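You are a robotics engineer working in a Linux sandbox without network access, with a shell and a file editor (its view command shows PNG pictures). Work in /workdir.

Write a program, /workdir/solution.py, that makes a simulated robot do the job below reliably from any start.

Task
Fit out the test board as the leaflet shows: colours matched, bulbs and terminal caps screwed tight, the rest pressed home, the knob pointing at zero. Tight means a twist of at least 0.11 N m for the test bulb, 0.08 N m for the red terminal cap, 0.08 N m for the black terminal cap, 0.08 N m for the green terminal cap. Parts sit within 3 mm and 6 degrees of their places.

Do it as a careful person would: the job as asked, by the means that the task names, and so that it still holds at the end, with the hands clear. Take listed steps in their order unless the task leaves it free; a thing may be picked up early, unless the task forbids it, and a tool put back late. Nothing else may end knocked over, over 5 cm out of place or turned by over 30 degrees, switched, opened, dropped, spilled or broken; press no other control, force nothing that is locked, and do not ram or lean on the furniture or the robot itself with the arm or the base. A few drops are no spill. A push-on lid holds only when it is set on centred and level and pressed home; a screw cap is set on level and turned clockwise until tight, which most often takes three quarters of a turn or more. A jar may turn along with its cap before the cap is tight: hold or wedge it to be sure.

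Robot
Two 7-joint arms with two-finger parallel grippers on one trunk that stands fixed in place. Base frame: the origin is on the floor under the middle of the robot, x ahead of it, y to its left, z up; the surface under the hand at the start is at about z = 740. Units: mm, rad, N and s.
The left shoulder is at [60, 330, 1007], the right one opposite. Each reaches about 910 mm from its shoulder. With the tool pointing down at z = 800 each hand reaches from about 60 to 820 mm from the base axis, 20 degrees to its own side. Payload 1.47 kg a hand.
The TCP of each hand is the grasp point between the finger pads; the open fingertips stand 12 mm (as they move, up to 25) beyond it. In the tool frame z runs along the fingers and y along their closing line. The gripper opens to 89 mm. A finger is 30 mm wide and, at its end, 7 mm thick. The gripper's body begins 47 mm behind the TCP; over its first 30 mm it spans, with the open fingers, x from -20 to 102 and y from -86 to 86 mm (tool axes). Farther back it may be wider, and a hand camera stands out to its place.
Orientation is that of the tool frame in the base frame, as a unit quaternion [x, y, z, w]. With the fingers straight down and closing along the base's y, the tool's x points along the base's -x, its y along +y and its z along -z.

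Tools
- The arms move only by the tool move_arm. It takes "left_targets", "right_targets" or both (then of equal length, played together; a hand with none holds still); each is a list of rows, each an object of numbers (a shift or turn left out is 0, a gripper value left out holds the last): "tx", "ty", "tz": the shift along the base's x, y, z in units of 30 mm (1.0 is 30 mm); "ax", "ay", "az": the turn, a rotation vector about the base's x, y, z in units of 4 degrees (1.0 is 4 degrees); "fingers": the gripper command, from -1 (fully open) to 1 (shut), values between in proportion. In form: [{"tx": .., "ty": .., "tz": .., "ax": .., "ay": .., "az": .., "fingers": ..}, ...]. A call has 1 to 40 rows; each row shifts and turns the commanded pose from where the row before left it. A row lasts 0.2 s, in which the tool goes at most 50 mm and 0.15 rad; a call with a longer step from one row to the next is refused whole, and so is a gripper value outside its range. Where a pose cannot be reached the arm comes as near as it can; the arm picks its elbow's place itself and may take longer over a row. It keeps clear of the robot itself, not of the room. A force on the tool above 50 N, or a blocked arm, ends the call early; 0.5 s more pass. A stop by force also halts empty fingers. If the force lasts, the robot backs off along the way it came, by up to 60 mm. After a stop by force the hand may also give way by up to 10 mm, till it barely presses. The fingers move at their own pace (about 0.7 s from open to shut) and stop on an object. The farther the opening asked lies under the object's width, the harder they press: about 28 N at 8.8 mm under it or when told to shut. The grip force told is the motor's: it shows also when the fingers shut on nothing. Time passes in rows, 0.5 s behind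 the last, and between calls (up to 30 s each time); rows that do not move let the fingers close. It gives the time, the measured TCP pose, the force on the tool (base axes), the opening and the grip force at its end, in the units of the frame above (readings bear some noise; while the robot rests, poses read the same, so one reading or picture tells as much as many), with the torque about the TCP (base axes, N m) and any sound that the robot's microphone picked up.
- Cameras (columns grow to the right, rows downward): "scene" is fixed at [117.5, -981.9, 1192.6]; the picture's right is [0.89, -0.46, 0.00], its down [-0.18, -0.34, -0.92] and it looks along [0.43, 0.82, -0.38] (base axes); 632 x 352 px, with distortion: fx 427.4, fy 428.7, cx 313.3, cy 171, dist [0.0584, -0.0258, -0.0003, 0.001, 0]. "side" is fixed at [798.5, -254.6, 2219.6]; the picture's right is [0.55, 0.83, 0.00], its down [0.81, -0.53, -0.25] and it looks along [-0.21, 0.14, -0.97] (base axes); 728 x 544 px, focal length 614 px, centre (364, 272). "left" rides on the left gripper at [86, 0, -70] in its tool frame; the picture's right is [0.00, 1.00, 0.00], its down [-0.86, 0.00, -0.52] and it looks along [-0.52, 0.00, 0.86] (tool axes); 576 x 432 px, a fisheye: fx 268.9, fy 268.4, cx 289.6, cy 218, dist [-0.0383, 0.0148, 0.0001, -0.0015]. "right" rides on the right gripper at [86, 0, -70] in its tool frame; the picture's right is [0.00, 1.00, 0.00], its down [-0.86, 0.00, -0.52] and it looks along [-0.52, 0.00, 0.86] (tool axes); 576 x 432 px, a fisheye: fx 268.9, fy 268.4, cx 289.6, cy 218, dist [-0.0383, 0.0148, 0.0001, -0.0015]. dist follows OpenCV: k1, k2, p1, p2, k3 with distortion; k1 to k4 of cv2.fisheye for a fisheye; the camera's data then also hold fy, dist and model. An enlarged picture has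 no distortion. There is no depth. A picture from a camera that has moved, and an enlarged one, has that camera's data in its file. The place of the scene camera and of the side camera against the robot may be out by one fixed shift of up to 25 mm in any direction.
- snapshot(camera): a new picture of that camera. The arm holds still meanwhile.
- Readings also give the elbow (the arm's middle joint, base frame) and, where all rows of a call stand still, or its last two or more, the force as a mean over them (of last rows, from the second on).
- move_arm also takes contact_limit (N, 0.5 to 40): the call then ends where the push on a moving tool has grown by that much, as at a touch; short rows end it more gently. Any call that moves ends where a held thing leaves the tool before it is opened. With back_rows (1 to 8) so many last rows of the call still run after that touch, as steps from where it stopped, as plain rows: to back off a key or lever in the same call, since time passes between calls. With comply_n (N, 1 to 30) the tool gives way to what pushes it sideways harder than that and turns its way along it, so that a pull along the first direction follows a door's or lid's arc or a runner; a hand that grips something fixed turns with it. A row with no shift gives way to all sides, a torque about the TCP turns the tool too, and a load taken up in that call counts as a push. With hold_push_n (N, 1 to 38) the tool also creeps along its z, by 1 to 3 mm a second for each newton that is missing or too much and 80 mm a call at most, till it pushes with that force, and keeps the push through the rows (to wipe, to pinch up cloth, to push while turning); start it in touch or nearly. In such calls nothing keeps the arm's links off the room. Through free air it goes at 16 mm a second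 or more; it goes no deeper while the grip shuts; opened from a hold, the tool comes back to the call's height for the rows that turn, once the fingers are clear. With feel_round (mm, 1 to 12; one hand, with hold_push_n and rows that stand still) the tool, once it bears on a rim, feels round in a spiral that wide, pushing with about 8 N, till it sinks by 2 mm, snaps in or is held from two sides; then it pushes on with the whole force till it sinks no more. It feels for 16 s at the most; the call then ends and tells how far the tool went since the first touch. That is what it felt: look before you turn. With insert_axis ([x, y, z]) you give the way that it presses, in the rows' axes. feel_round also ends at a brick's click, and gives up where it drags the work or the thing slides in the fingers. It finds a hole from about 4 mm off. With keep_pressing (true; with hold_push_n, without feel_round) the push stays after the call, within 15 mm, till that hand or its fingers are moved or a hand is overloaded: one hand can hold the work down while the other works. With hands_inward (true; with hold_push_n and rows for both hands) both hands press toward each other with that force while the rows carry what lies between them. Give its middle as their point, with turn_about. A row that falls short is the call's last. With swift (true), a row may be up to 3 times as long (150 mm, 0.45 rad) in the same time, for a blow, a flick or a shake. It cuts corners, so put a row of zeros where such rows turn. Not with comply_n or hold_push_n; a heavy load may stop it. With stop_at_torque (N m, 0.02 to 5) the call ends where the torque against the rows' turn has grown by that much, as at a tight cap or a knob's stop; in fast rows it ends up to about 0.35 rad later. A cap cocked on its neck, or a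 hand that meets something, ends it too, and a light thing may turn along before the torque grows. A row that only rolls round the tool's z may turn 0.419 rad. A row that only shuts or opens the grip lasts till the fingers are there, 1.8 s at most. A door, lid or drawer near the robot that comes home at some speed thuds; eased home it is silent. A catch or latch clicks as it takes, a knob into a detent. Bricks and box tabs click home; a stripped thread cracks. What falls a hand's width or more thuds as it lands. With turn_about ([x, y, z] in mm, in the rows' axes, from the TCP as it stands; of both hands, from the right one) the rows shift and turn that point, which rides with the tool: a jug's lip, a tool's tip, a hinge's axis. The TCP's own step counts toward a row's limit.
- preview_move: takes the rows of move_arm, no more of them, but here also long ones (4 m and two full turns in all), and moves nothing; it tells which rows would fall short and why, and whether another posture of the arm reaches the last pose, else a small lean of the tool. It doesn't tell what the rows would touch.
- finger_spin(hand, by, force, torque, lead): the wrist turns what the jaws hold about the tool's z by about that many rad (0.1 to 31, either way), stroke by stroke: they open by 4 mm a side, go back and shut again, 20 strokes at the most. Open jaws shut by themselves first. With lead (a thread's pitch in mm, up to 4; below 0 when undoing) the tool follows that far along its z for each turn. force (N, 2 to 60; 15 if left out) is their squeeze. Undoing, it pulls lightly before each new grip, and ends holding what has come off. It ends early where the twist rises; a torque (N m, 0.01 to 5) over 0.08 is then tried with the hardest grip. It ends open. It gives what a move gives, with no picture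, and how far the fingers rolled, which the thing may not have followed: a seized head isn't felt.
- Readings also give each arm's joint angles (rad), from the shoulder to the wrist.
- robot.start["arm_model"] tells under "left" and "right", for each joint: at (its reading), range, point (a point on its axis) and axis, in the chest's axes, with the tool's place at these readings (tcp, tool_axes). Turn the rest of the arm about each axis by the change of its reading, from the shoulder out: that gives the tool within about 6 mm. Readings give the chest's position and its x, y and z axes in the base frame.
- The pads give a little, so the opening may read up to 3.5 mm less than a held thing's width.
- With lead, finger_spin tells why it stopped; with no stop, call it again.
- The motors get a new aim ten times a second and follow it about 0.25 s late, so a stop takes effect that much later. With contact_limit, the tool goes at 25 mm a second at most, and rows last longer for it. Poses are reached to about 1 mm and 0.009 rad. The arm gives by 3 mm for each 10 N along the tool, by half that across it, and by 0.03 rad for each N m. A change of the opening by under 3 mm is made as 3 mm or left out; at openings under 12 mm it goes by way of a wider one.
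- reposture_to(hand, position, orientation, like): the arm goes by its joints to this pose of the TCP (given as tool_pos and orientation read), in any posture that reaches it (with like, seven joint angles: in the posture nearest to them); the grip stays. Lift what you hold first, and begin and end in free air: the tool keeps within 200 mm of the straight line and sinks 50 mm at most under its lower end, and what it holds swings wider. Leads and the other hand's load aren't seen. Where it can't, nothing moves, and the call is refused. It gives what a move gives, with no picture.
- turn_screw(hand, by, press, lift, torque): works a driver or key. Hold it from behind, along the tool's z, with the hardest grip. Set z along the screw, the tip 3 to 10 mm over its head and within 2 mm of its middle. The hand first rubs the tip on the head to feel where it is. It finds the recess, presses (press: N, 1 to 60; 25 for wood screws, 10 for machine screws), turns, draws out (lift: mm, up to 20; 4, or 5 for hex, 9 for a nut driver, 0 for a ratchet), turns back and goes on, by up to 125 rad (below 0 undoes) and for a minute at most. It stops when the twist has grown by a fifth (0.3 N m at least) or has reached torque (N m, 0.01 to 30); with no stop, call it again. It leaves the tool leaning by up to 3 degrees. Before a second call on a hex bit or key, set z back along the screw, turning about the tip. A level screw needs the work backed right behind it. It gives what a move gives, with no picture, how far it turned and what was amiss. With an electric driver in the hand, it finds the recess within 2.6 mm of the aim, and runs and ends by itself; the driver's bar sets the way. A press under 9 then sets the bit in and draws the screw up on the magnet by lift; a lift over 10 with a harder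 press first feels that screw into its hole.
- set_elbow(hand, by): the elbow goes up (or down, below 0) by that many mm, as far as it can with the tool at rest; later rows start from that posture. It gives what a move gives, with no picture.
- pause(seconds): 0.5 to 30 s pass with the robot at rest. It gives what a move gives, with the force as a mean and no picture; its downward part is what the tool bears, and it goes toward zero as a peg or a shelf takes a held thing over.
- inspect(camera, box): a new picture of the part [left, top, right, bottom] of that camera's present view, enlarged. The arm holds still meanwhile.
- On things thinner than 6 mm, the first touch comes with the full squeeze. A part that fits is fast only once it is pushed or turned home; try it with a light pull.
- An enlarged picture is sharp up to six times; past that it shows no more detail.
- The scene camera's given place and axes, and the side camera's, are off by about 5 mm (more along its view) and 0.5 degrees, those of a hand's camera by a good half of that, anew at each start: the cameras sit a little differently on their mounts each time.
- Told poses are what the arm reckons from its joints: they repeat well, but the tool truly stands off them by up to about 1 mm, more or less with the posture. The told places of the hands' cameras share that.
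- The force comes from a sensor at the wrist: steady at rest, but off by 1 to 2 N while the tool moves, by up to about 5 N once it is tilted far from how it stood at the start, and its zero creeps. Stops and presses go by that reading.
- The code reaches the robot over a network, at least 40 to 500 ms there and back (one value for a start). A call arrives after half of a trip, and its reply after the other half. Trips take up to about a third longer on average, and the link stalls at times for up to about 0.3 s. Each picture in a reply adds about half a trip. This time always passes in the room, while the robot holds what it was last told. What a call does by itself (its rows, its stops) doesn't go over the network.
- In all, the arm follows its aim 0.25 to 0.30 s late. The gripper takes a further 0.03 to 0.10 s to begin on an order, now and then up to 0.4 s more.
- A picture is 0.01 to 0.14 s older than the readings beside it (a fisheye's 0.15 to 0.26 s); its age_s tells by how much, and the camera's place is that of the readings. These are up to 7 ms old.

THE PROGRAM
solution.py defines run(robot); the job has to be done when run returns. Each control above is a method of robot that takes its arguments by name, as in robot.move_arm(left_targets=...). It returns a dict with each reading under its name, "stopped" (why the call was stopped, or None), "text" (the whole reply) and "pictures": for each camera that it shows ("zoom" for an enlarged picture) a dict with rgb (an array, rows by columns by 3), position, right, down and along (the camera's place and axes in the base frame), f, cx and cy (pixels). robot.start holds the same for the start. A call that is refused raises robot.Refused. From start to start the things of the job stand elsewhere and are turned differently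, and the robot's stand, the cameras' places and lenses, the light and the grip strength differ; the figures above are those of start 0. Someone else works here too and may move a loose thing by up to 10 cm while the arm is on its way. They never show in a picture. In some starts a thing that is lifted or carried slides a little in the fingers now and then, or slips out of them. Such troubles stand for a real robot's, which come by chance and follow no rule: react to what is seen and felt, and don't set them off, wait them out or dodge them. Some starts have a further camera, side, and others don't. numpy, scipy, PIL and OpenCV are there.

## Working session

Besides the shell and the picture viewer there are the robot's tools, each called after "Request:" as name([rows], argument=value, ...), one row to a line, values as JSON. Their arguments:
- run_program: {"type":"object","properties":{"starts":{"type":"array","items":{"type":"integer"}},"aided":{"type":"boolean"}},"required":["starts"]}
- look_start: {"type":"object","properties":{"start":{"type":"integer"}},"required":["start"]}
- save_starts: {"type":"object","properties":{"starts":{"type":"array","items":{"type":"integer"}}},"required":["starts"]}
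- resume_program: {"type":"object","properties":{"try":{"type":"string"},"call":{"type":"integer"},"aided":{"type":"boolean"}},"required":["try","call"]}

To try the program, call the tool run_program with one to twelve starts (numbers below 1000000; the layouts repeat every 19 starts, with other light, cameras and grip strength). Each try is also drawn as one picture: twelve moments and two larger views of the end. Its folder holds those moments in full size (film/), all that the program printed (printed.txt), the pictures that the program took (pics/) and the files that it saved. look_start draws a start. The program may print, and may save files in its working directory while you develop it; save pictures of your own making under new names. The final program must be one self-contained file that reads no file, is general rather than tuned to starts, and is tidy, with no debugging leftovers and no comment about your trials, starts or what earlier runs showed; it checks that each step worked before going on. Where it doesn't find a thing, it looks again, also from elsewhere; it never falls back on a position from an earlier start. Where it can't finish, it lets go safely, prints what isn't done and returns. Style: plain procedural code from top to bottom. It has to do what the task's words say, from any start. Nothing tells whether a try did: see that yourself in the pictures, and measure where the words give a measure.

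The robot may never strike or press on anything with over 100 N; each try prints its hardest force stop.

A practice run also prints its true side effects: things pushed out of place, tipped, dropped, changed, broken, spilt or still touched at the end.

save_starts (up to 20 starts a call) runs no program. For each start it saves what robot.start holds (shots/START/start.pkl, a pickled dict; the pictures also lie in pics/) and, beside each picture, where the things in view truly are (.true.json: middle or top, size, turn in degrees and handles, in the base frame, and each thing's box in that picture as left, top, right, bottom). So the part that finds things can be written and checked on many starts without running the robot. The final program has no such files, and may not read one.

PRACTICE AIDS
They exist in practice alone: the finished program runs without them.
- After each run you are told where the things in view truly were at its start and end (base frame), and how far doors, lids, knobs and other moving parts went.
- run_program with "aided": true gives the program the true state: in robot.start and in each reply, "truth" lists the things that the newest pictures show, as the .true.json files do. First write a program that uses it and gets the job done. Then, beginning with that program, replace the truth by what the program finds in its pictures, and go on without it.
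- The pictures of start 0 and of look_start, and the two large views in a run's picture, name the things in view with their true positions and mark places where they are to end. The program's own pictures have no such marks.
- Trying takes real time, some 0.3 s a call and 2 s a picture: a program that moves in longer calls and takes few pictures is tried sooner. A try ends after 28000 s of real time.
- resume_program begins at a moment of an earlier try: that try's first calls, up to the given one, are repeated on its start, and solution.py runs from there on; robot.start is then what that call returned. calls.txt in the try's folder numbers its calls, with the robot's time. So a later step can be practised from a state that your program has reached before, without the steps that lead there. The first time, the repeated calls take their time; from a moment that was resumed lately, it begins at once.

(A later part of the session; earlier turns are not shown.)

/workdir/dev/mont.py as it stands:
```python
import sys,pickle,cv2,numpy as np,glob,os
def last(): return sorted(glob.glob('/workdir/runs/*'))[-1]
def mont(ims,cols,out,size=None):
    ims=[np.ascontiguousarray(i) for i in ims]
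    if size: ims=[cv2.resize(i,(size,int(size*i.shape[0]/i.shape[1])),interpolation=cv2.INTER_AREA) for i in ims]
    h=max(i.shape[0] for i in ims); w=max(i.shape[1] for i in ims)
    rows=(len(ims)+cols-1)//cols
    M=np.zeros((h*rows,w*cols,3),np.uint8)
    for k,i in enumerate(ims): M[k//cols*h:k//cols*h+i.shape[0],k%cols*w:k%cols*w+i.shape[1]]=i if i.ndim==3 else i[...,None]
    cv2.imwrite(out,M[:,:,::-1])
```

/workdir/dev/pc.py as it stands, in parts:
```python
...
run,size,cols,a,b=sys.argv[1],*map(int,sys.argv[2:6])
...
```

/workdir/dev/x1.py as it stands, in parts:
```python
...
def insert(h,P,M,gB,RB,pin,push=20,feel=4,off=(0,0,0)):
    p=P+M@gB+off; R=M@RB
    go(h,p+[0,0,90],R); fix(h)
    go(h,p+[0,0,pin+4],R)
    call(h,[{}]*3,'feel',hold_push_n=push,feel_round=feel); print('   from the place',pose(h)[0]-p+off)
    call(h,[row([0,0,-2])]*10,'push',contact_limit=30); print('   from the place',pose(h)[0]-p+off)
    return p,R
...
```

View /workdir/pics/a.png

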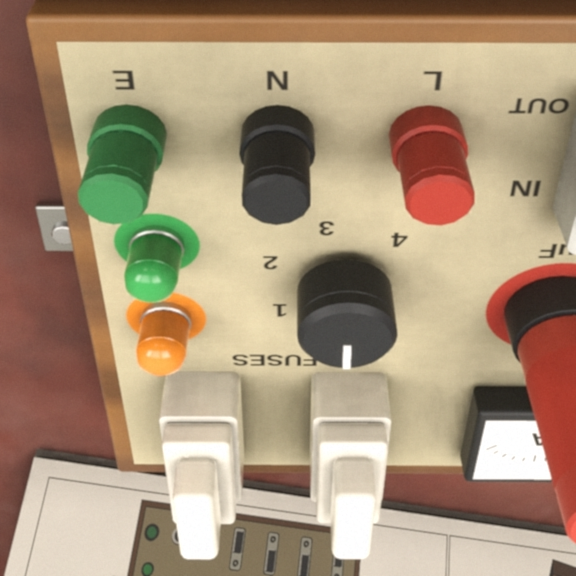

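```bash
cd /workdir; cmp solution.py dev/final_050.py && echo final in place
```

```text
final in place
```

Request:
run_program(starts=[360,361,362,363,364,365,366,367,368,369,370,375])

```text
start 360: the program ran to its end; ended at 1990 s after 879 calls; force stops 1, the hardest at 50 N; side effects: none; picture: runs/053_start360/film.png
truly, at the start (base frame, mm): test bulb middle [710.0, 425.0, 782.0], turned -90.0 degrees; test bulb middle [710.0, 335.0, 782.0], turned -90.0 degrees; fuse carrier middle [772.0, -431.0, 752.0], turned -105.0 degrees; fuse carrier middle [519.0, -214.0, 752.0], turned -79.0 degrees; black capacitor middle [812.0, 229.0, 752.0], turned -24.0 degrees; shorting link middle [451.0, 298.0, 746.0], turned -47.0 degrees; yellow capacitor middle [477.0, 78.0, 753.0], turned 162.0 degrees; shorting link middle [809.0, 388.0, 746.0], turned -24.0 degrees; blue capacitor middle [458.0, 167.0, 755.0], turned 97.0 degrees; shorting link middle [876.0, 300.0, 746.0], turned -101.0 degrees; red capacitor middle [646.0, 270.0, 756.0], turned 78.0 degrees; shorting link middle [543.0, 257.0, 746.0], turned -155.0 degrees; regulator knob middle [604.0, -284.0, 749.0], turned -98.0 degrees; orange lens middle [817.0, -279.0, 748.0], turned -88.0 degrees; green lens middle [592.0, -184.0, 748.0], turned 124.0 degrees; red terminal cap middle [455.0, -105.0, 749.0], turned 139.0 degrees
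truly, at the end (base frame, mm): test bulb middle [699.0, 105.0, 816.0], turned -27.0 degrees; test bulb middle [699.0, 185.0, 816.0], turned -81.0 degrees; fuse carrier middle [696.0, -100.0, 796.0], turned 90.0 degrees; fuse carrier middle [696.0, -45.0, 796.0], turned 90.0 degrees; black capacitor middle [631.0, 194.0, 805.0], turned -90.0 degrees; shorting link middle [566.0, 137.0, 793.0], turned -90.0 degrees; yellow capacitor middle [631.0, 138.0, 807.0], turned -90.0 degrees; shorting link middle [547.0, 193.0, 793.0], turned -90.0 degrees; blue capacitor middle [631.0, 82.0, 808.0], turned -90.0 degrees; shorting link middle [547.0, 25.0, 793.0], turned 90.0 degrees; red capacitor middle [630.0, 26.0, 810.0], turned -90.0 degrees; shorting link middle [566.0, 81.0, 793.0], turned -90.0 degrees; regulator knob middle [617.0, -49.0, 786.0], turned -90.0 degrees; orange lens middle [637.0, -111.0, 783.0], turned -86.0 degrees; green lens middle [599.0, -111.0, 783.0], turned 120.0 degrees; red terminal cap middle [551.0, -27.0, 791.0], turned 175.0 degrees
Setback: the fuse slipped out of the fingers
Setback: the link had to be left to find its own rest
Setback: the link had to be dragged free
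Setback: the orange lens had to be left to find its own rest
The board is fitted out.

start 361: the program ran to its end; ended at 1765 s after 758 calls; force stops 0; side effects: none; picture: runs/053_start361/film.png
truly, at the start (base frame, mm): test bulb middle [682.0, 314.0, 759.0], turned 134.0 degrees; test bulb middle [727.0, 92.0, 759.0], turned 22.0 degrees; fuse carrier middle [353.0, -230.0, 752.0], turned 28.0 degrees; fuse carrier middle [809.0, -402.0, 752.0], turned -63.0 degrees; black capacitor middle [352.0, 219.0, 752.0], turned 66.0 degrees; shorting link middle [377.0, -90.0, 746.0], turned 131.0 degrees; yellow capacitor middle [750.0, 236.0, 753.0], turned -98.0 degrees; shorting link middle [383.0, 406.0, 746.0], turned 158.0 degrees; blue capacitor middle [312.0, 41.0, 755.0], turned 123.0 degrees; shorting link middle [584.0, 431.0, 746.0], turned 65.0 degrees; red capacitor middle [533.0, 172.0, 756.0], turned 55.0 degrees; shorting link middle [512.0, 399.0, 746.0], turned 169.0 degrees; regulator knob middle [403.0, -356.0, 749.0], turned -16.0 degrees; orange lens middle [678.0, -295.0, 748.0], turned -98.0 degrees; green lens middle [505.0, -600.0, 748.0], turned -159.0 degrees; red terminal cap middle [533.0, -312.0, 749.0], turned 167.0 degrees
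truly, at the end (base frame, mm): test bulb middle [599.0, 85.0, 816.0], turned 60.0 degrees; test bulb middle [599.0, 5.0, 816.0], turned 54.0 degrees; fuse carrier middle [597.0, -145.0, 796.0], turned 90.0 degrees; fuse carrier middle [597.0, -200.0, 796.0], turned 90.0 degrees; black capacitor middle [531.0, 94.0, 805.0], turned -90.0 degrees; shorting link middle [466.0, 37.0, 793.0], turned -89.0 degrees; yellow capacitor middle [531.0, 38.0, 807.0], turned 90.0 degrees; shorting link middle [448.0, -75.0, 793.0], turned 90.0 degrees; blue capacitor middle [531.0, -18.0, 808.0], turned -90.0 degrees; shorting link middle [447.0, 93.0, 793.0], turned 90.0 degrees; red capacitor middle [531.0, -75.0, 810.0], turned -90.0 degrees; shorting link middle [467.0, -19.0, 793.0], turned 90.0 degrees; regulator knob middle [517.0, -149.0, 786.0], turned -90.0 degrees; orange lens middle [537.0, -211.0, 783.0], turned -33.0 degrees; green lens middle [499.0, -211.0, 783.0], turned 165.0 degrees; red terminal cap middle [451.0, -127.0, 791.0], turned -163.0 degrees
Setback: the red capacitor has to be taken otherwise
The board is fitted out.

start 362: the program ran to its end; ended at 2065 s after 844 calls; force stops 0; side effects: none; picture: runs/053_start362/film.png
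truly, at the start (base frame, mm): test bulb middle [853.0, 258.0, 759.0], turned 64.0 degrees; test bulb middle [779.0, 150.0, 759.0], turned -40.0 degrees; fuse carrier middle [553.0, -390.0, 752.0], turned 111.0 degrees; fuse carrier middle [467.0, -291.0, 752.0], turned -52.0 degrees; black capacitor middle [699.0, 126.0, 752.0], turned -105.0 degrees; shorting link middle [447.0, 69.0, 746.0], turned -75.0 degrees; yellow capacitor middle [601.0, 135.0, 753.0], turned 96.0 degrees; shorting link middle [778.0, 391.0, 746.0], turned 28.0 degrees; blue capacitor middle [813.0, 38.0, 755.0], turned 149.0 degrees; shorting link middle [564.0, 402.0, 746.0], turned -123.0 degrees; red capacitor middle [441.0, 185.0, 756.0], turned -59.0 degrees; shorting link middle [543.0, 107.0, 746.0], turned -98.0 degrees; regulator knob middle [512.0, -465.0, 749.0], turned -40.0 degrees; orange lens middle [597.0, -490.0, 748.0], turned -23.0 degrees; green lens middle [622.0, -579.0, 748.0], turned 117.0 degrees; red terminal cap middle [586.0, -308.0, 749.0], turned -104.0 degrees
truly, at the end (base frame, mm): test bulb middle [699.0, 35.0, 816.0], turned -74.0 degrees; test bulb middle [699.0, -45.0, 816.0], turned 98.0 degrees; fuse carrier middle [697.0, -195.0, 796.0], turned 90.0 degrees; fuse carrier middle [697.0, -250.0, 796.0], turned 90.0 degrees; black capacitor middle [631.0, 43.0, 805.0], turned 90.0 degrees; shorting link middle [547.0, 43.0, 793.0], turned 90.0 degrees; yellow capacitor middle [630.0, -13.0, 807.0], turned 90.0 degrees; shorting link middle [548.0, -125.0, 793.0], turned 90.0 degrees; blue capacitor middle [631.0, -68.0, 808.0], turned 90.0 degrees; shorting link middle [567.0, -13.0, 793.0], turned 90.0 degrees; red capacitor middle [631.0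, -125.0, 810.0], turned 90.0 degrees; shorting link middle [567.0, -69.0, 793.0], turned 89.0 degrees; regulator knob middle [617.0, -199.0, 786.0], turned -90.0 degrees; orange lens middle [637.0, -261.0, 783.0], turned 6.0 degrees; green lens middle [599.0, -261.0, 783.0], turned 145.0 degrees; red terminal cap middle [551.0, -177.0, 791.0], turned -164.0 degrees
The board is fitted out.

start 363: the program ran to its end; ended at 1808 s after 836 calls; force stops 0; side effects: none; picture: runs/053_start363/film.png
truly, at the start (base frame, mm): test bulb middle [674.0, 182.0, 759.0], turned 100.0 degrees; test bulb middle [634.0, 134.0, 759.0], turned 165.0 degrees; fuse carrier middle [639.0, -200.0, 752.0], turned -176.0 degrees; fuse carrier middle [678.0, -336.0, 752.0], turned 30.0 degrees; black capacitor middle [338.0, 50.0, 752.0], turned -125.0 degrees; shorting link middle [295.0, 349.0, 746.0], turned 68.0 degrees; yellow capacitor middle [532.0, 101.0, 753.0], turned 68.0 degrees; shorting link middle [670.0, 354.0, 746.0], turned -30.0 degrees; blue capacitor middle [323.0, -29.0, 755.0], turned -160.0 degrees; shorting link middle [293.0, -239.0, 746.0], turned -26.0 degrees; red capacitor middle [664.0, 40.0, 756.0], turned 143.0 degrees; shorting link middle [646.0, -42.0, 746.0], turned -165.0 degrees; regulator knob middle [380.0, -356.0, 749.0], turned -111.0 degrees; orange lens middle [737.0, -464.0, 748.0], turned 165.0 degrees; green lens middle [400.0, -501.0, 748.0], turned 86.0 degrees; red terminal cap middle [431.0, -308.0, 749.0], turned 144.0 degrees
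truly, at the end (base frame, mm): test bulb middle [549.0, -45.0, 816.0], turned -23.0 degrees; test bulb middle [549.0, 35.0, 816.0], turned 16.0 degrees; fuse carrier middle [546.0, -195.0, 796.0], turned 90.0 degrees; fuse carrier middle [547.0, -250.0, 796.0], turned 90.0 degrees; black capacitor middle [481.0, 43.0, 805.0], turned -90.0 degrees; shorting link middle [398.0, -125.0, 793.0], turned -91.0 degrees; yellow capacitor middle [481.0, -13.0, 807.0], turned -90.0 degrees; shorting link middle [397.0, 43.0, 793.0], turned 90.0 degrees; blue capacitor middle [481.0, -69.0, 808.0], turned -90.0 degrees; shorting link middle [417.0, -13.0, 793.0], turned 90.0 degrees; red capacitor middle [481.0, -125.0, 810.0], turned 90.0 degrees; shorting link middle [417.0, -69.0, 793.0], turned 90.0 degrees; regulator knob middle [467.0, -199.0, 786.0], turned -90.0 degrees; orange lens middle [487.0, -261.0, 783.0], turned -42.0 degrees; green lens middle [449.0, -261.0, 783.0], turned 115.0 degrees; red terminal cap middle [401.0, -177.0, 791.0], turned 92.0 degrees
Setback: the link has to be taken otherwise
Setback: the link could not be picked up
The board is fitted out.

start 364: the program ran to its end; ended at 1785 s after 764 calls; force stops 0; side effects: none; picture: runs/053_start364/film.png
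truly, at the start (base frame, mm): test bulb middle [729.0, 316.0, 759.0], turned -168.0 degrees; test bulb middle [610.0, 185.0, 782.0], turned -90.0 degrees; fuse carrier middle [427.0, -464.0, 752.0], turned 122.0 degrees; fuse carrier middle [593.0, -575.0, 752.0], turned -87.0 degrees; black capacitor middle [461.0, 410.0, 752.0], turned 97.0 degrees; shorting link middle [746.0, 179.0, 746.0], turned 119.0 degrees; yellow capacitor middle [327.0, 50.0, 753.0], turned 143.0 degrees; shorting link middle [579.0, 339.0, 746.0], turned 112.0 degrees; blue capacitor middle [463.0, 107.0, 755.0], turned -89.0 degrees; shorting link middle [371.0, 385.0, 746.0], turned -159.0 degrees; red capacitor middle [321.0, 257.0, 756.0], turned 27.0 degrees; shorting link middle [334.0, 146.0, 746.0], turned -152.0 degrees; regulator knob middle [504.0, -447.0, 749.0], turned -100.0 degrees; orange lens middle [380.0, -372.0, 748.0], turned -155.0 degrees; green lens middle [376.0, -334.0, 748.0], turned 146.0 degrees; red terminal cap middle [347.0, -285.0, 749.0], turned 33.0 degrees
truly, at the end (base frame, mm): test bulb middle [599.0, -45.0, 816.0], turned 39.0 degrees; test bulb middle [599.0, 35.0, 816.0], turned -83.0 degrees; fuse carrier middle [597.0, -195.0, 797.0], turned 90.0 degrees; fuse carrier middle [596.0, -250.0, 796.0], turned 90.0 degrees; black capacitor middle [531.0, 43.0, 805.0], turned 90.0 degrees; shorting link middle [467.0, -69.0, 793.0], turned 90.0 degrees; yellow capacitor middle [531.0, -13.0, 807.0], turned 90.0 degrees; shorting link middle [447.0, 43.0, 793.0], turned 90.0 degrees; blue capacitor middle [531.0, -69.0, 808.0], turned 90.0 degrees; shorting link middle [448.0, -125.0, 793.0], turned -90.0 degrees; red capacitor middle [531.0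, -125.0, 810.0], turned -90.0 degrees; shorting link middle [467.0, -13.0, 793.0], turned -90.0 degrees; regulator knob middle [517.0, -199.0, 786.0], turned -90.0 degrees; orange lens middle [537.0, -261.0, 783.0], turned -96.0 degrees; green lens middle [499.0, -261.0, 783.0], turned -153.0 degrees; red terminal cap middle [451.0, -177.0, 791.0], turned 53.0 degrees
The board is fitted out.

start 365: the program ran to its end; ended at 1862 s after 815 calls; force stops 0; side effects: none; picture: runs/053_start365/film.png
truly, at the start (base frame, mm): test bulb middle [739.0, 418.0, 764.0], turned -38.0 degrees; test bulb middle [852.0, 344.0, 759.0], turned -13.0 degrees; fuse carrier middle [683.0, -297.0, 754.0], turned -8.0 degrees; fuse carrier middle [404.0, -207.0, 752.0], turned -79.0 degrees; black capacitor middle [527.0, 312.0, 752.0], turned -75.0 degrees; shorting link middle [431.0, 601.0, 746.0], turned -40.0 degrees; yellow capacitor middle [667.0, 313.0, 753.0], turned 68.0 degrees; shorting link middle [513.0, 562.0, 746.0], turned -14.0 degrees; blue capacitor middle [714.0, 290.0, 755.0], turned 84.0 degrees; shorting link middle [652.0, 589.0, 746.0], turned 155.0 degrees; red capacitor middle [755.0, 545.0, 756.0], turned -58.0 degrees; shorting link middle [404.0, 267.0, 746.0], turned -24.0 degrees; regulator knob middle [476.0, -164.0, 749.0], turned -113.0 degrees; orange lens middle [394.0, -23.0, 748.0], turned -80.0 degrees; green lens middle [664.0, -378.0, 748.0], turned 96.0 degrees; red terminal cap middle [411.0, -102.0, 749.0], turned 99.0 degrees
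truly, at the end (base frame, mm): test bulb middle [649.0, 235.0, 816.0], turned 19.0 degrees; test bulb middle [649.0, 155.0, 816.0], turned -43.0 degrees; fuse carrier middle [646.0, -50.0, 796.0], turned 90.0 degrees; fuse carrier middle [646.0, 5.0, 796.0], turned -90.0 degrees; black capacitor middle [581.0, 244.0, 805.0], turned 90.0 degrees; shorting link middle [516.0, 131.0, 793.0], turned 90.0 degrees; yellow capacitor middle [581.0, 188.0, 807.0], turned -90.0 degrees; shorting link middle [516.0, 187.0, 793.0], turned 89.0 degrees; blue capacitor middle [581.0, 131.0, 808.0], turned 90.0 degrees; shorting link middle [497.0, 75.0, 793.0], turned 90.0 degrees; red capacitor middle [581.0, 75.0, 810.0], turned 90.0 degrees; shorting link middle [497.0, 243.0, 793.0], turned -90.0 degrees; regulator knob middle [567.0, 1.0, 786.0], turned -90.0 degrees; orange lens middle [587.0, -61.0, 783.0], turned -80.0 degrees; green lens middle [549.0, -61.0, 783.0], turned 124.0 degrees; red terminal cap middle [501.0, 23.0, 791.0], turned 104.0 degrees
Setback: the black capacitor could not be picked up
The board is fitted out.

start 366: the program ran to its end; ended at 1732 s after 805 calls; force stops 0; side effects: none; picture: runs/053_start366/film.png
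truly, at the start (base frame, mm): test bulb middle [701.0, 327.0, 759.0], turned 106.0 degrees; test bulb middle [612.0, 217.0, 759.0], turned 49.0 degrees; fuse carrier middle [585.0, -514.0, 752.0], turned 58.0 degrees; fuse carrier middle [344.0, -332.0, 752.0], turned 151.0 degrees; black capacitor middle [740.0, 197.0, 752.0], turned -163.0 degrees; shorting link middle [360.0, 101.0, 746.0], turned 61.0 degrees; yellow capacitor middle [683.0, 418.0, 753.0], turned -89.0 degrees; shorting link middle [416.0, 216.0, 746.0], turned -34.0 degrees; blue capacitor middle [363.0, 13.0, 755.0], turned 95.0 degrees; shorting link middle [392.0, 478.0, 746.0], turned -146.0 degrees; red capacitor middle [526.0, 497.0, 756.0], turned 111.0 degrees; shorting link middle [342.0, 388.0, 746.0], turned 121.0 degrees; regulator knob middle [484.0, -317.0, 749.0], turned 73.0 degrees; orange lens middle [360.0, -89.0, 748.0], turned -173.0 degrees; green lens middle [573.0, -239.0, 748.0], turned -157.0 degrees; red terminal cap middle [347.0, -252.0, 749.0], turned 175.0 degrees
truly, at the end (base frame, mm): test bulb middle [599.0, 135.0, 816.0], turned -69.0 degrees; test bulb middle [599.0, 55.0, 816.0], turned 67.0 degrees; fuse carrier middle [596.0, -150.0, 796.0], turned 90.0 degrees; fuse carrier middle [596.0, -95.0, 797.0], turned 90.0 degrees; black capacitor middle [531.0, 143.0, 805.0], turned 90.0 degrees; shorting link middle [447.0, 143.0, 793.0], turned -90.0 degrees; yellow capacitor middle [531.0, 88.0, 807.0], turned 90.0 degrees; shorting link middle [466.0, 31.0, 793.0], turned -90.0 degrees; blue capacitor middle [531.0, 31.0, 808.0], turned 90.0 degrees; shorting link middle [466.0, 87.0, 793.0], turned 90.0 degrees; red capacitor middle [531.0,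 -24.0, 810.0], turned 90.0 degrees; shorting link middle [448.0, -25.0, 793.0], turned -90.0 degrees; regulator knob middle [517.0, -99.0, 786.0], turned -90.0 degrees; orange lens middle [537.0, -161.0, 783.0], turned -80.0 degrees; green lens middle [499.0, -161.0, 783.0], turned -98.0 degrees; red terminal cap middle [451.0, -77.0, 791.0], turned 179.0 degrees
Setback: the bulb is not where it was
Setback: the bulb could not be picked up
The board is fitted out.

start 367: the program ran to its end; ended at 1806 s after 789 calls; force stops 0; side effects: none; picture: runs/053_start367/film.png
truly, at the start (base frame, mm): test bulb middle [560.0, 325.0, 782.0], turned -90.0 degrees; test bulb middle [701.0, 272.0, 759.0], turned 29.0 degrees; fuse carrier middle [311.0, -230.0, 752.0], turned 30.0 degrees; fuse carrier middle [536.0, -513.0, 752.0], turned 99.0 degrees; black capacitor middle [521.0, 432.0, 752.0], turned 160.0 degrees; shorting link middle [413.0, 159.0, 746.0], turned -106.0 degrees; yellow capacitor middle [305.0, 407.0, 753.0], turned 61.0 degrees; shorting link middle [288.0, 307.0, 746.0], turned 1.0 degrees; blue capacitor middle [440.0, 423.0, 755.0], turned 139.0 degrees; shorting link middle [699.0, 142.0, 746.0], turned 92.0 degrees; red capacitor middle [311.0, 150.0, 756.0], turned -118.0 degrees; shorting link middle [243.0, -94.0, 746.0], turned -173.0 degrees; regulator knob middle [355.0, -385.0, 749.0], turned -116.0 degrees; orange lens middle [542.0, -286.0, 748.0], turned 175.0 degrees; green lens middle [295.0, -380.0, 748.0], turned 96.0 degrees; red terminal cap middle [381.0, -298.0, 749.0], turned 61.0 degrees
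truly, at the end (base frame, mm): test bulb middle [549.0, 85.0, 816.0], turned -112.0 degrees; test bulb middle [549.0, 5.0, 816.0], turned 12.0 degrees; fuse carrier middle [546.0, -145.0, 796.0], turned 90.0 degrees; fuse carrier middle [546.0, -200.0, 796.0], turned 90.0 degrees; black capacitor middle [481.0, 92.0, 805.0], turned 90.0 degrees; shorting link middle [398.0, -75.0, 793.0], turned -90.0 degrees; yellow capacitor middle [481.0, 37.0, 807.0], turned -90.0 degrees; shorting link middle [416.0, -19.0, 793.0], turned -89.0 degrees; blue capacitor middle [481.0, -19.0, 808.0], turned 90.0 degrees; shorting link middle [416.0, 37.0, 793.0], turned 90.0 degrees; red capacitor middle [481.0, -75.0, 810.0], turned -90.0 degrees; shorting link middle [398.0, 93.0, 793.0], turned 90.0 degrees; regulator knob middle [467.0, -149.0, 786.0], turned -90.0 degrees; orange lens middle [487.0, -211.0, 783.0], turned 175.0 degrees; green lens middle [449.0, -211.0, 783.0], turned -110.0 degrees; red terminal cap middle [401.0, -127.0, 791.0], turned 64.0 degrees
Setback: the green lens had to be left to find its own rest
Setback: the green lens did not go in
The board is fitted out.

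start 368: the program ran to its end; ended at 2068 s after 1024 calls; force stops 0; side effects: tb capacitor yellow on the floor; picture: runs/053_start368/film.png
truly, at the start (base frame, mm): test bulb middle [739.0, 583.0, 759.0], turned -154.0 degrees; test bulb middle [660.0, 385.0, 782.0], turned -90.0 degrees; fuse carrier middle [745.0, -139.0, 752.0], turned -22.0 degrees; fuse carrier middle [628.0, -386.0, 752.0], turned -176.0 degrees; black capacitor middle [397.0, 461.0, 752.0], turned -71.0 degrees; shorting link middle [414.0, 299.0, 746.0], turned -102.0 degrees; yellow capacitor middle [419.0, 51.0, 753.0], turned -97.0 degrees; shorting link middle [378.0, 384.0, 746.0], turned 44.0 degrees; blue capacitor middle [426.0, 224.0, 755.0], turned -111.0 degrees; shorting link middle [731.0, 328.0, 746.0], turned 74.0 degrees; red capacitor middle [468.0, 552.0, 756.0], turned 127.0 degrees; shorting link middle [727.0, 175.0, 746.0], turned 143.0 degrees; regulator knob middle [542.0, -297.0, 749.0], turned 94.0 degrees; orange lens middle [496.0, -252.0, 748.0], turned 27.0 degrees; green lens middle [447.0, -162.0, 748.0], turned 74.0 degrees; red terminal cap middle [414.0, -209.0, 749.0], turned -72.0 degrees
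truly, at the end (base frame, mm): test bulb middle [649.0, 155.0, 816.0], turned -129.0 degrees; test bulb middle [649.0, 235.0, 816.0], turned -80.0 degrees; fuse carrier middle [646.0, -50.0, 796.0], turned 90.0 degrees; fuse carrier middle [646.0, 5.0, 796.0], turned -90.0 degrees; black capacitor middle [581.0, 243.0, 805.0], turned 90.0 degrees; shorting link middle [516.0, 187.0, 793.0], turned -89.0 degrees; yellow capacitor middle [287.0, 21.0, 14.0], turned -64.0 degrees; shorting link middle [516.0, 131.0, 793.0], turned 90.0 degrees; blue capacitor middle [581.0, 131.0, 808.0], turned -90.0 degrees; shorting link middle [497.0, 243.0, 793.0], turned -90.0 degrees; red capacitor middle [581.0, 75.0, 810.0], turned 90.0 degrees; shorting link middle [497.0, 75.0, 793.0], turned -90.0 degrees; regulator knob middle [567.0, 1.0, 786.0], turned -89.0 degrees; orange lens middle [587.0, -61.0, 783.0], turned 27.0 degrees; green lens middle [549.0, -61.0, 783.0], turned 43.0 degrees; red terminal cap middle [501.0, 23.0, 791.0], turned -66.0 degrees
Setback: the right hand was stopped on its way
Setback: the yellow capacitor slipped out of the fingers
Setback: the blue capacitor did not go in
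Setback: the link could not be picked up
Not done: yellow capacitor

start 369: the program ran to its end; ended at 1775 s after 830 calls; force stops 0; side effects: none; picture: runs/053_start369/film.png
truly, at the start (base frame, mm): test bulb middle [841.0, 262.0, 759.0], turned -34.0 degrees; test bulb middle [734.0, 291.0, 758.0], turned 61.0 degrees; fuse carrier middle [386.0, -306.0, 752.0], turned -2.0 degrees; fuse carrier middle [443.0, -244.0, 752.0], turned -168.0 degrees; black capacitor middle [795.0, 412.0, 752.0], turned 11.0 degrees; shorting link middle [390.0, 282.0, 746.0], turned 10.0 degrees; yellow capacitor middle [473.0, 531.0, 753.0], turned 178.0 degrees; shorting link middle [433.0, 39.0, 746.0], turned -15.0 degrees; blue capacitor middle [578.0, 536.0, 755.0], turned -82.0 degrees; shorting link middle [422.0, 124.0, 746.0], turned 124.0 degrees; red capacitor middle [676.0, 527.0, 756.0], turned 21.0 degrees; shorting link middle [412.0, 205.0, 746.0], turned 176.0 degrees; regulator knob middle [517.0, -247.0, 749.0], turned -103.0 degrees; orange lens middle [374.0, -106.0, 748.0], turned -131.0 degrees; green lens middle [440.0, -330.0, 748.0], turned -178.0 degrees; red terminal cap middle [420.0, -67.0, 749.0], turned 101.0 degrees
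truly, at the end (base frame, mm): test bulb middle [649.0, 105.0, 816.0], turned 12.0 degrees; test bulb middle [649.0, 185.0, 816.0], turned -12.0 degrees; fuse carrier middle [646.0, -100.0, 796.0], turned 90.0 degrees; fuse carrier middle [646.0, -45.0, 796.0], turned 90.0 degrees; black capacitor middle [581.0, 193.0, 805.0], turned -90.0 degrees; shorting link middle [516.0, 81.0, 793.0], turned -90.0 degrees; yellow capacitor middle [581.0, 137.0, 807.0], turned 90.0 degrees; shorting link middle [497.0, 25.0, 793.0], turned 91.0 degrees; blue capacitor middle [581.0, 81.0, 808.0], turned 90.0 degrees; shorting link middle [497.0, 193.0, 793.0], turned -90.0 degrees; red capacitor middle [581.0, 25.0, 810.0], turned 90.0 degrees; shorting link middle [516.0, 137.0, 793.0], turned -90.0 degrees; regulator knob middle [567.0, -49.0, 786.0], turned -90.0 degrees; orange lens middle [587.0, -111.0, 783.0], turned -161.0 degrees; green lens middle [549.0, -111.0, 783.0], turned -120.0 degrees; red terminal cap middle [501.0, -27.0, 791.0], turned 105.0 degrees
Setback: the bulb is not where it was
Setback: the green terminal cap could not be picked up
The board is fitted out.

start 370: the program ran to its end; ended at 1950 s after 842 calls; force stops 0; side effects: none; picture: runs/053_start370/film.png
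truly, at the start (base frame, mm): test bulb middle [587.0, 373.0, 759.0], turned 166.0 degrees; test bulb middle [710.0, 185.0, 782.0], turned -90.0 degrees; fuse carrier middle [662.0, -323.0, 752.0], turned -21.0 degrees; fuse carrier middle [459.0, -185.0, 752.0], turned -6.0 degrees; black capacitor middle [570.0, 131.0, 752.0], turned 87.0 degrees; shorting link middle [820.0, 228.0, 746.0], turned -123.0 degrees; yellow capacitor middle [627.0, 128.0, 753.0], turned 116.0 degrees; shorting link middle [846.0, 157.0, 746.0], turned 150.0 degrees; blue capacitor middle [450.0, 113.0, 755.0], turned -2.0 degrees; shorting link middle [766.0, 116.0, 746.0], turned -109.0 degrees; red capacitor middle [412.0, 39.0, 756.0], turned 105.0 degrees; shorting link middle [836.0, 70.0, 746.0], turned 149.0 degrees; regulator knob middle [598.0, -436.0, 749.0], turned -74.0 degrees; orange lens middle [469.0, -289.0, 748.0], turned -107.0 degrees; green lens middle [442.0, -328.0, 748.0], turned -145.0 degrees; red terminal cap middle [516.0, -332.0, 749.0], turned -114.0 degrees
truly, at the end (base frame, mm): test bulb middle [699.0, -45.0, 816.0], turned 9.0 degrees; test bulb middle [699.0, 35.0, 816.0], turned -87.0 degrees; fuse carrier middle [697.0, -250.0, 796.0], turned 90.0 degrees; fuse carrier middle [696.0, -195.0, 796.0], turned 90.0 degrees; black capacitor middle [631.0, 43.0, 805.0], turned -90.0 degrees; shorting link middle [566.0, -13.0, 793.0], turned -90.0 degrees; yellow capacitor middle [631.0, -14.0, 807.0], turned 90.0 degrees; shorting link middle [548.0, 43.0, 793.0], turned -90.0 degrees; blue capacitor middle [631.0, -69.0, 808.0], turned -90.0 degrees; shorting link middle [547.0, -125.0, 793.0], turned -90.0 degrees; red capacitor middle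 [631.0, -126.0, 810.0], turned 90.0 degrees; shorting link middle [566.0, -69.0, 793.0], turned -90.0 degrees; regulator knob middle [617.0, -199.0, 786.0], turned -91.0 degrees; orange lens middle [637.0, -261.0, 783.0], turned -167.0 degrees; green lens middle [599.0, -261.0, 783.0], turned -174.0 degrees; red terminal cap middle [551.0, -177.0, 791.0], turned -76.0 degrees
Setback: the black capacitor had to be dragged free
Setback: the link had to be dragged free
The board is fitted out.

start 375: the program ran to its end; ended at 2159 s after 1051 calls; force stops 0; side effects: none; picture: runs/053_start375/film.png
truly, at the start (base frame, mm): test bulb middle [718.0, 431.0, 759.0], turned 6.0 degrees; test bulb middle [679.0, 300.0, 758.0], turned -49.0 degrees; fuse carrier middle [652.0, -396.0, 754.0], turned -126.0 degrees; fuse carrier middle [561.0, -314.0, 752.0], turned -115.0 degrees; black capacitor middle [661.0, 256.0, 776.0], turned -160.0 degrees; shorting link middle [518.0, 167.0, 746.0], turned -114.0 degrees; yellow capacitor middle [382.0, -159.0, 753.0], turned 72.0 degrees; shorting link middle [680.0, 175.0, 746.0], turned 110.0 degrees; blue capacitor middle [415.0, 161.0, 755.0], turned -151.0 degrees; shorting link middle [333.0, 246.0, 746.0], turned -36.0 degrees; red capacitor middle [358.0, 79.0, 756.0], turned -7.0 degrees; shorting link middle [395.0, 420.0, 746.0], turned -110.0 degrees; regulator knob middle [561.0, -407.0, 749.0], turned -61.0 degrees; orange lens middle [608.0, -517.0, 748.0], turned -158.0 degrees; green lens middle [472.0, -593.0, 748.0], turned 92.0 degrees; red terminal cap middle [476.0, -266.0, 749.0], turned 6.0 degrees
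truly, at the end (base frame, mm): test bulb middle [599.0, 85.0, 816.0], turned 58.0 degrees; test bulb middle [818.0, 183.0, 762.0], turned 87.0 degrees; fuse carrier middle [597.0, -200.0, 796.0], turned 90.0 degrees; fuse carrier middle [597.0, -145.0, 796.0], turned 90.0 degrees; black capacitor middle [531.0, 93.0, 805.0], turned -90.0 degrees; shorting link middle [448.0, -75.0, 793.0], turned -90.0 degrees; yellow capacitor middle [531.0, 37.0, 807.0], turned 90.0 degrees; shorting link middle [466.0, 37.0, 793.0], turned 90.0 degrees; blue capacitor middle [531.0, -18.0, 808.0], turned -90.0 degrees; shorting link middle [447.0, 93.0, 793.0], turned -90.0 degrees; red capacitor middle [531.0, -74.0, 810.0], turned -90.0 degrees; shorting link middle [467.0, -19.0, 793.0], turned 90.0 degrees; regulator knob middle [517.0, -149.0, 786.0], turned -89.0 degrees; orange lens middle [537.0, -211.0, 783.0], turned 171.0 degrees; green lens middle [499.0, -211.0, 783.0], turned 123.0 degrees; red terminal cap middle [451.0, -127.0, 791.0], turned -49.0 degrees
Setback: the black capacitor has to be taken otherwise
Not done: bulb
```

View /workdir/runs/053_start375/film.png

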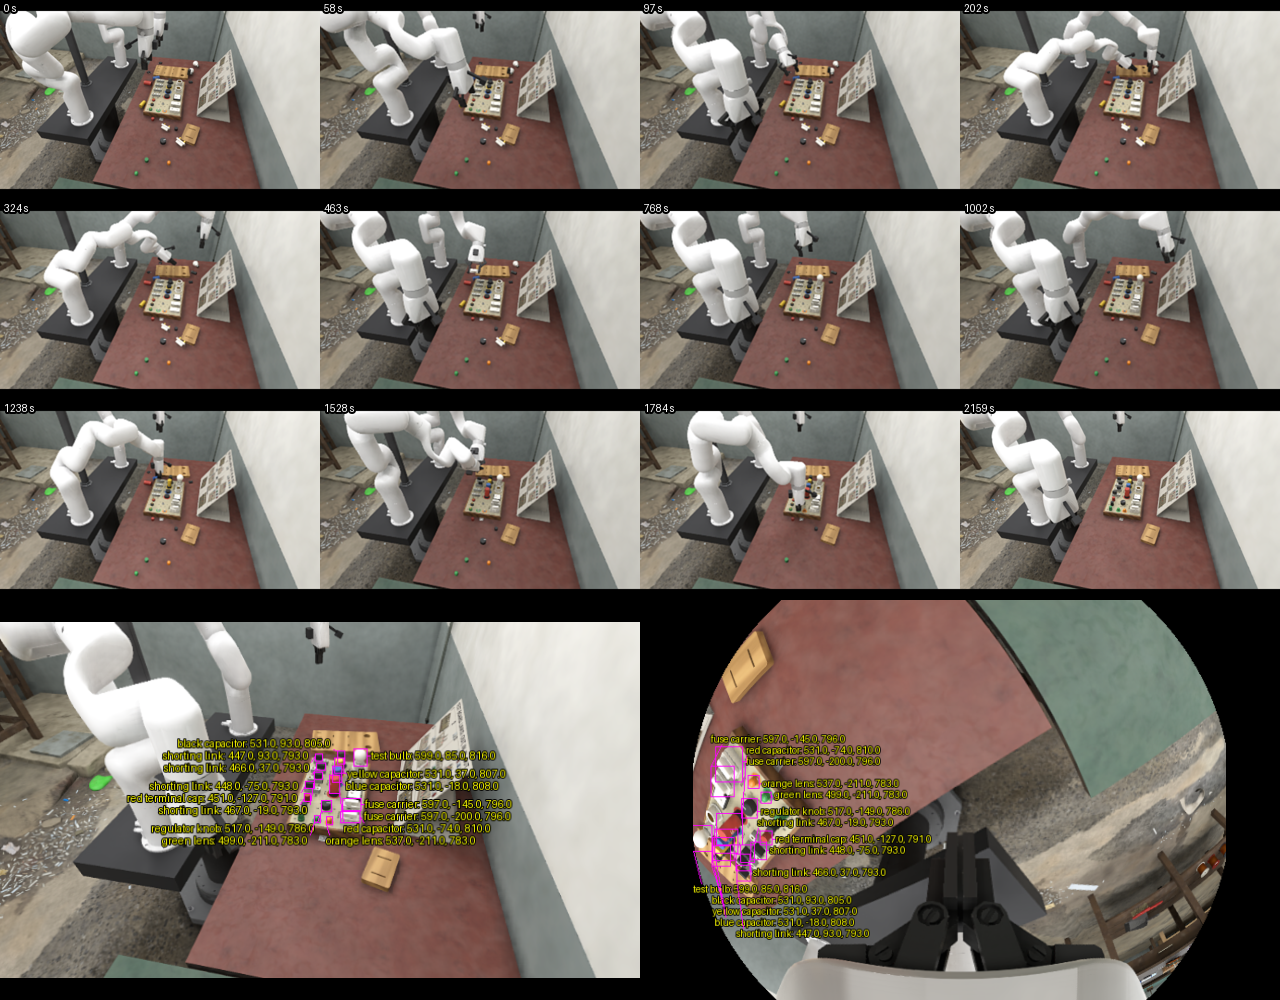

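```bash
cd /workdir; cat dev/pc.py; wc -l dev/src/*.py; cat dev/build.py; awk '{printf "%s:%s:%s ", $1,$2,substr($4,1,4)}' runs/053_start375/calls.txt | cut -c1-5000
```

```text
"""pictures by call number: pc.py RUN SIZE COLS FIRST LAST"""
import cv2,numpy as np,sys,glob,os
sys.path.insert(0,'/workdir/dev')
from mont import mont
run,size,cols,a,b=sys.argv[1],*map(int,sys.argv[2:6])
files=sorted(glob.glob(f'/workdir/runs/{run}/pics/*zoom.png'),key=lambda f:int(os.path.basename(f).split('_')[0]))
calls=[int(l.split()[0]) for l in open(f'/workdir/runs/{run}/calls.txt') if 'inspect' in l]
ims=[]
for f,c in zip(files,calls):
    if a<=c<=b:
        im=cv2.imread(f)[:,:,::-1].copy(); cv2.putText(im,f'{c} ({os.path.basename(f)[:-9]})',(10,30),0,0.9,(255,255,0),2); ims.append(im)
mont(ims,cols,'/workdir/pics/a.png',size); print(len(ims))
   170 dev/src/a_base.py
   176 dev/src/b_shapes.py
   291 dev/src/c_motion.py
    86 dev/src/d_views.py
   233 dev/src/e_scene.py
   181 dev/src/f_fit.py
   290 dev/src/g_find.py
   344 dev/src/h_plan.py
   625 dev/src/i_work.py
  2396 total
import sys,glob,re
final='final' in sys.argv
s=''.join(open(f).read() for f in sorted(glob.glob('/workdir/dev/src/*.py')))
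if final: s=''.join(l for l in s.splitlines(True) if '#DBG' not in l)
else:
    for a in sys.argv[1:]: s+='\n\n'+open(a).read()
    s+=open('/workdir/dev/dbg.py').read()
open('/workdir/solution.py','w').write(s)
compile(s,'solution.py','exec'); print(len(s.splitlines()),'lines')
1:3.7:repo 2:7.5:repo 3:7.7:insp 4:10.4:move 5:10.6:insp 6:12.8:move 7:12.9:insp 8:15.1:move 9:15.2:insp 10:17.6:move 11:17.7:insp 12:20.5:move 13:20.6:insp 14:22.4:repo 15:22.6:insp 16:25.3:move 17:25.5:insp 18:27.8:move 19:28.0:insp 20:30.1:move 21:30.3:insp 22:32.5:move 23:32.6:insp 24:35.4:move 25:35.5:insp 26:37.5:move 27:39.9:repo 28:40.0:insp 29:42.8:move 30:43.0:insp 31:45.1:move 32:45.2:insp 33:47.4:move 34:47.5:insp 35:49.9:move 36:50.1:insp 37:52.8:move 38:53.0:insp 39:54.8:repo 40:54.9:insp 41:57.7:move 42:57.8:insp 43:60.2:move 44:60.3:insp 45:62.5:move 46:62.6:insp 47:64.8:move 48:64.9:insp 49:67.7:move 50:67.8:insp 51:72.2:repo 52:74.2:repo 53:74.4:insp 54:76.1:repo 55:76.2:insp 56:78.4:move 57:81.3:repo 58:81.4:insp 59:85.1:repo 60:85.2:insp 61:88.7:repo 62:92.1:repo 63:92.2:insp 64:94.1:repo 65:94.2:insp 66:97.2:repo 67:97.4:insp 68:100.4:repo 69:100.5:insp 70:104.0:repo 71:136.7:repo 72:136.9:insp 73:139.8:move 74:140.0:insp 75:141.7:move 76:141.9:insp 77:150.7:move 78:154.0:repo 79:156.1:repo 80:160.8:move 81:162.0:move 82:163.3:move 83:164.6:move 84:165.8:move 85:167.1:move 86:169.6:move 87:169.7:insp 88:171.7:move 89:171.8:insp 90:173.6:move 91:173.7:insp 92:176.1:move 93:178.4:move 94:178.5:insp 95:183.3:move 96:184.6:move 97:190.9:move 98:196.9:move 99:198.2:move 100:200.3:move 101:202.3:move 102:203.6:move 103:204.8:move 104:211.1:move 105:217.2:move 106:218.5:move 107:220.5:move 108:222.2:move 109:223.4:move 110:224.5:move 111:230.8:move 112:236.9:move 113:238.1:move 114:240.2:move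 115:241.7:move 116:243.0:move 117:244.2:move 118:250.5:move 119:256.6:move 120:257.9:move 121:259.9:move 122:262.6:move 123:263.9:move 124:265.0:move 125:271.3:move 126:277.3:move 127:278.6:move 128:280.7:move 129:283.3:move 130:284.6:move 131:285.9:move 132:287.1:move 133:289.2:move 134:290.5:move 135:292.0:move 136:294.3:move 137:294.4:insp 138:296.4:move 139:296.5:insp 140:298.4:repo 141:298.5:insp 142:305.3:repo 143:305.4:insp 144:307.3:repo 145:309.0:repo 146:309.2:insp 147:311.4:repo 148:311.6:insp 149:323.6:move 150:325.3:move 151:327.4:repo 152:329.9:repo 153:333.2:repo 154:333.3:insp 155:336.9:move 156:337.0:insp 157:339.8:move 158:339.9:insp 159:342.1:move 160:342.2:insp 161:345.0:move 162:345.1:insp 163:347.9:move 164:348.0:insp 165:349.9:repo 166:350.1:insp 167:352.8:move 168:353.0:insp 169:356.0:move 170:356.1:insp 171:358.3:move 172:358.4:insp 173:361.2:move 174:361.3:insp 175:364.1:move 176:364.2:insp 177:366.2:move 178:367.7:move 179:370.2:repo 180:370.4:insp 181:373.1:move 182:373.3:insp 183:376.1:move 184:376.2:insp 185:378.4:move 186:378.5:insp 187:381.2:move 188:381.4:insp 189:384.2:move 190:384.3:insp 191:386.1:repo 192:386.3:insp 193:389.1:move 194:389.2:insp 195:392.0:move 196:392.1:insp 197:394.3:move 198:394.4:insp 199:397.2:move 200:397.3:insp 201:400.1:move 202:400.2:insp 203:416.5:move 204:419.1:repo 205:419.2:insp 206:423.8:move 207:425.6:move 208:427.7:move 209:427.9:insp 210:430.0:move 211:432.5:repo 212:432.7:insp 213:436.9:move 214:438.8:move 215:440.6:move 216:442.1:move 217:446.1:repo 218:449.5:repo 219:449.7:insp 220:454.5:move 221:456.1:move 222:458.2:move 223:460.7:repo 224:462.6:move 225:465.5:repo 226:465.7:insp 227:465.9:insp 228:471.3:move 229:473.1:move 230:474.2:move 231:476.3:move 232:476.4:insp 233:476.6:insp 234:480.0:repo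 235:482.3:repo 236:482.4:insp 237:485.6:move 238:486.9:move 239:488.2:move 240:489.5:move 241:490.7:move 242:492.0:move 243:493.3:move 244:494.6:move 245:495.8:move 246:497.1:move 247:498.4:move 248:499.6:move 249:500.9:move 250:502.4:move 251:503.9:move 252:505.2:move 253:509.2:move 254:510.9:move 255:512.7:move 256:514.1:repo 257:514.3:insp 258:518.9:move 259:520.7:move 260:522.8:move 261:522.9:insp 262:525.0:move 263:527.7:repo 264:527.8:insp 265:531.6:move 266:533.5:move 267:535.3:move 268:536.2:move 269:540.1:repo 270:544.4:repo 271:544.5:insp 272:549.3:move 273:551.1:move 274:553.2:move 275:555.8:repo 276:557.6:move 277:560.6:repo 278:560.7:insp 279:560.9:insp 280:566.5:move 281:568.2:move 282:569.2:move 283:571.3:move 284:571.4:insp 285:571.6:insp 286:575.1:repo 287:577.2:repo 288:577.4:insp 289:580.5:move 290:581.8:move 291:583.1:move 292:584.4:move 293:585.6:move 294:586.9:move 295:591.4:move 296:592.6:move 297:593.9:move 298:595.2:move 299:596.4:move 300:597.7:move 301:598.8:move 302:600.5:move 303:601.7:move 304:605.6:move 305:607.3:move 306:608.7:move 307:612.0:repo 308:612.1:insp 309:617.7:move 310:618.8:move 311:620.9:move 312:622.6:repo 313:624.3:repo 314:625.8:repo 315:627.4:repo 316:628.6:move 317:630.5:repo 318:630.6:insp 319:630.9:insp 320:636.2:move 321:637.9:move 322:638.9:move 323:641.0:move 324:641.1:insp 325:641.4:insp 326:644.4:repo 327:647.7:repo 328:647.8:insp 329:650.9:move 330:652.1:move 331:653.4:move 332:654.7:move 333:656.0:move 334:657.2:move 335:658.5:move 336:659.8:move 337:661.0:move 338:661.2:insp 339:662.4:move 340:663.7:move 341:728.0:fing 342:748.8:fing 343:750.7:move 344:752.2:move 345:757.4:move 346
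```

```bash
cd /workdir; python3 dev/pc.py 053_start375 300 5 70 150; cp pics/a.png pics/c.png; python3 - <<'E'
import cv2,glob,sys
sys.path.insert(0,'dev')
from mont import mont
ims=[cv2.resize(cv2.imread(f)[90:250,260:500,::-1],None,fx=2,fy=2,interpolation=cv2.INTER_CUBIC) for f in sorted(glob.glob('runs/053_start375/film/*.png'))[:6]]
mont(ims,3,'pics/b.png')
E
```

```text
13
```

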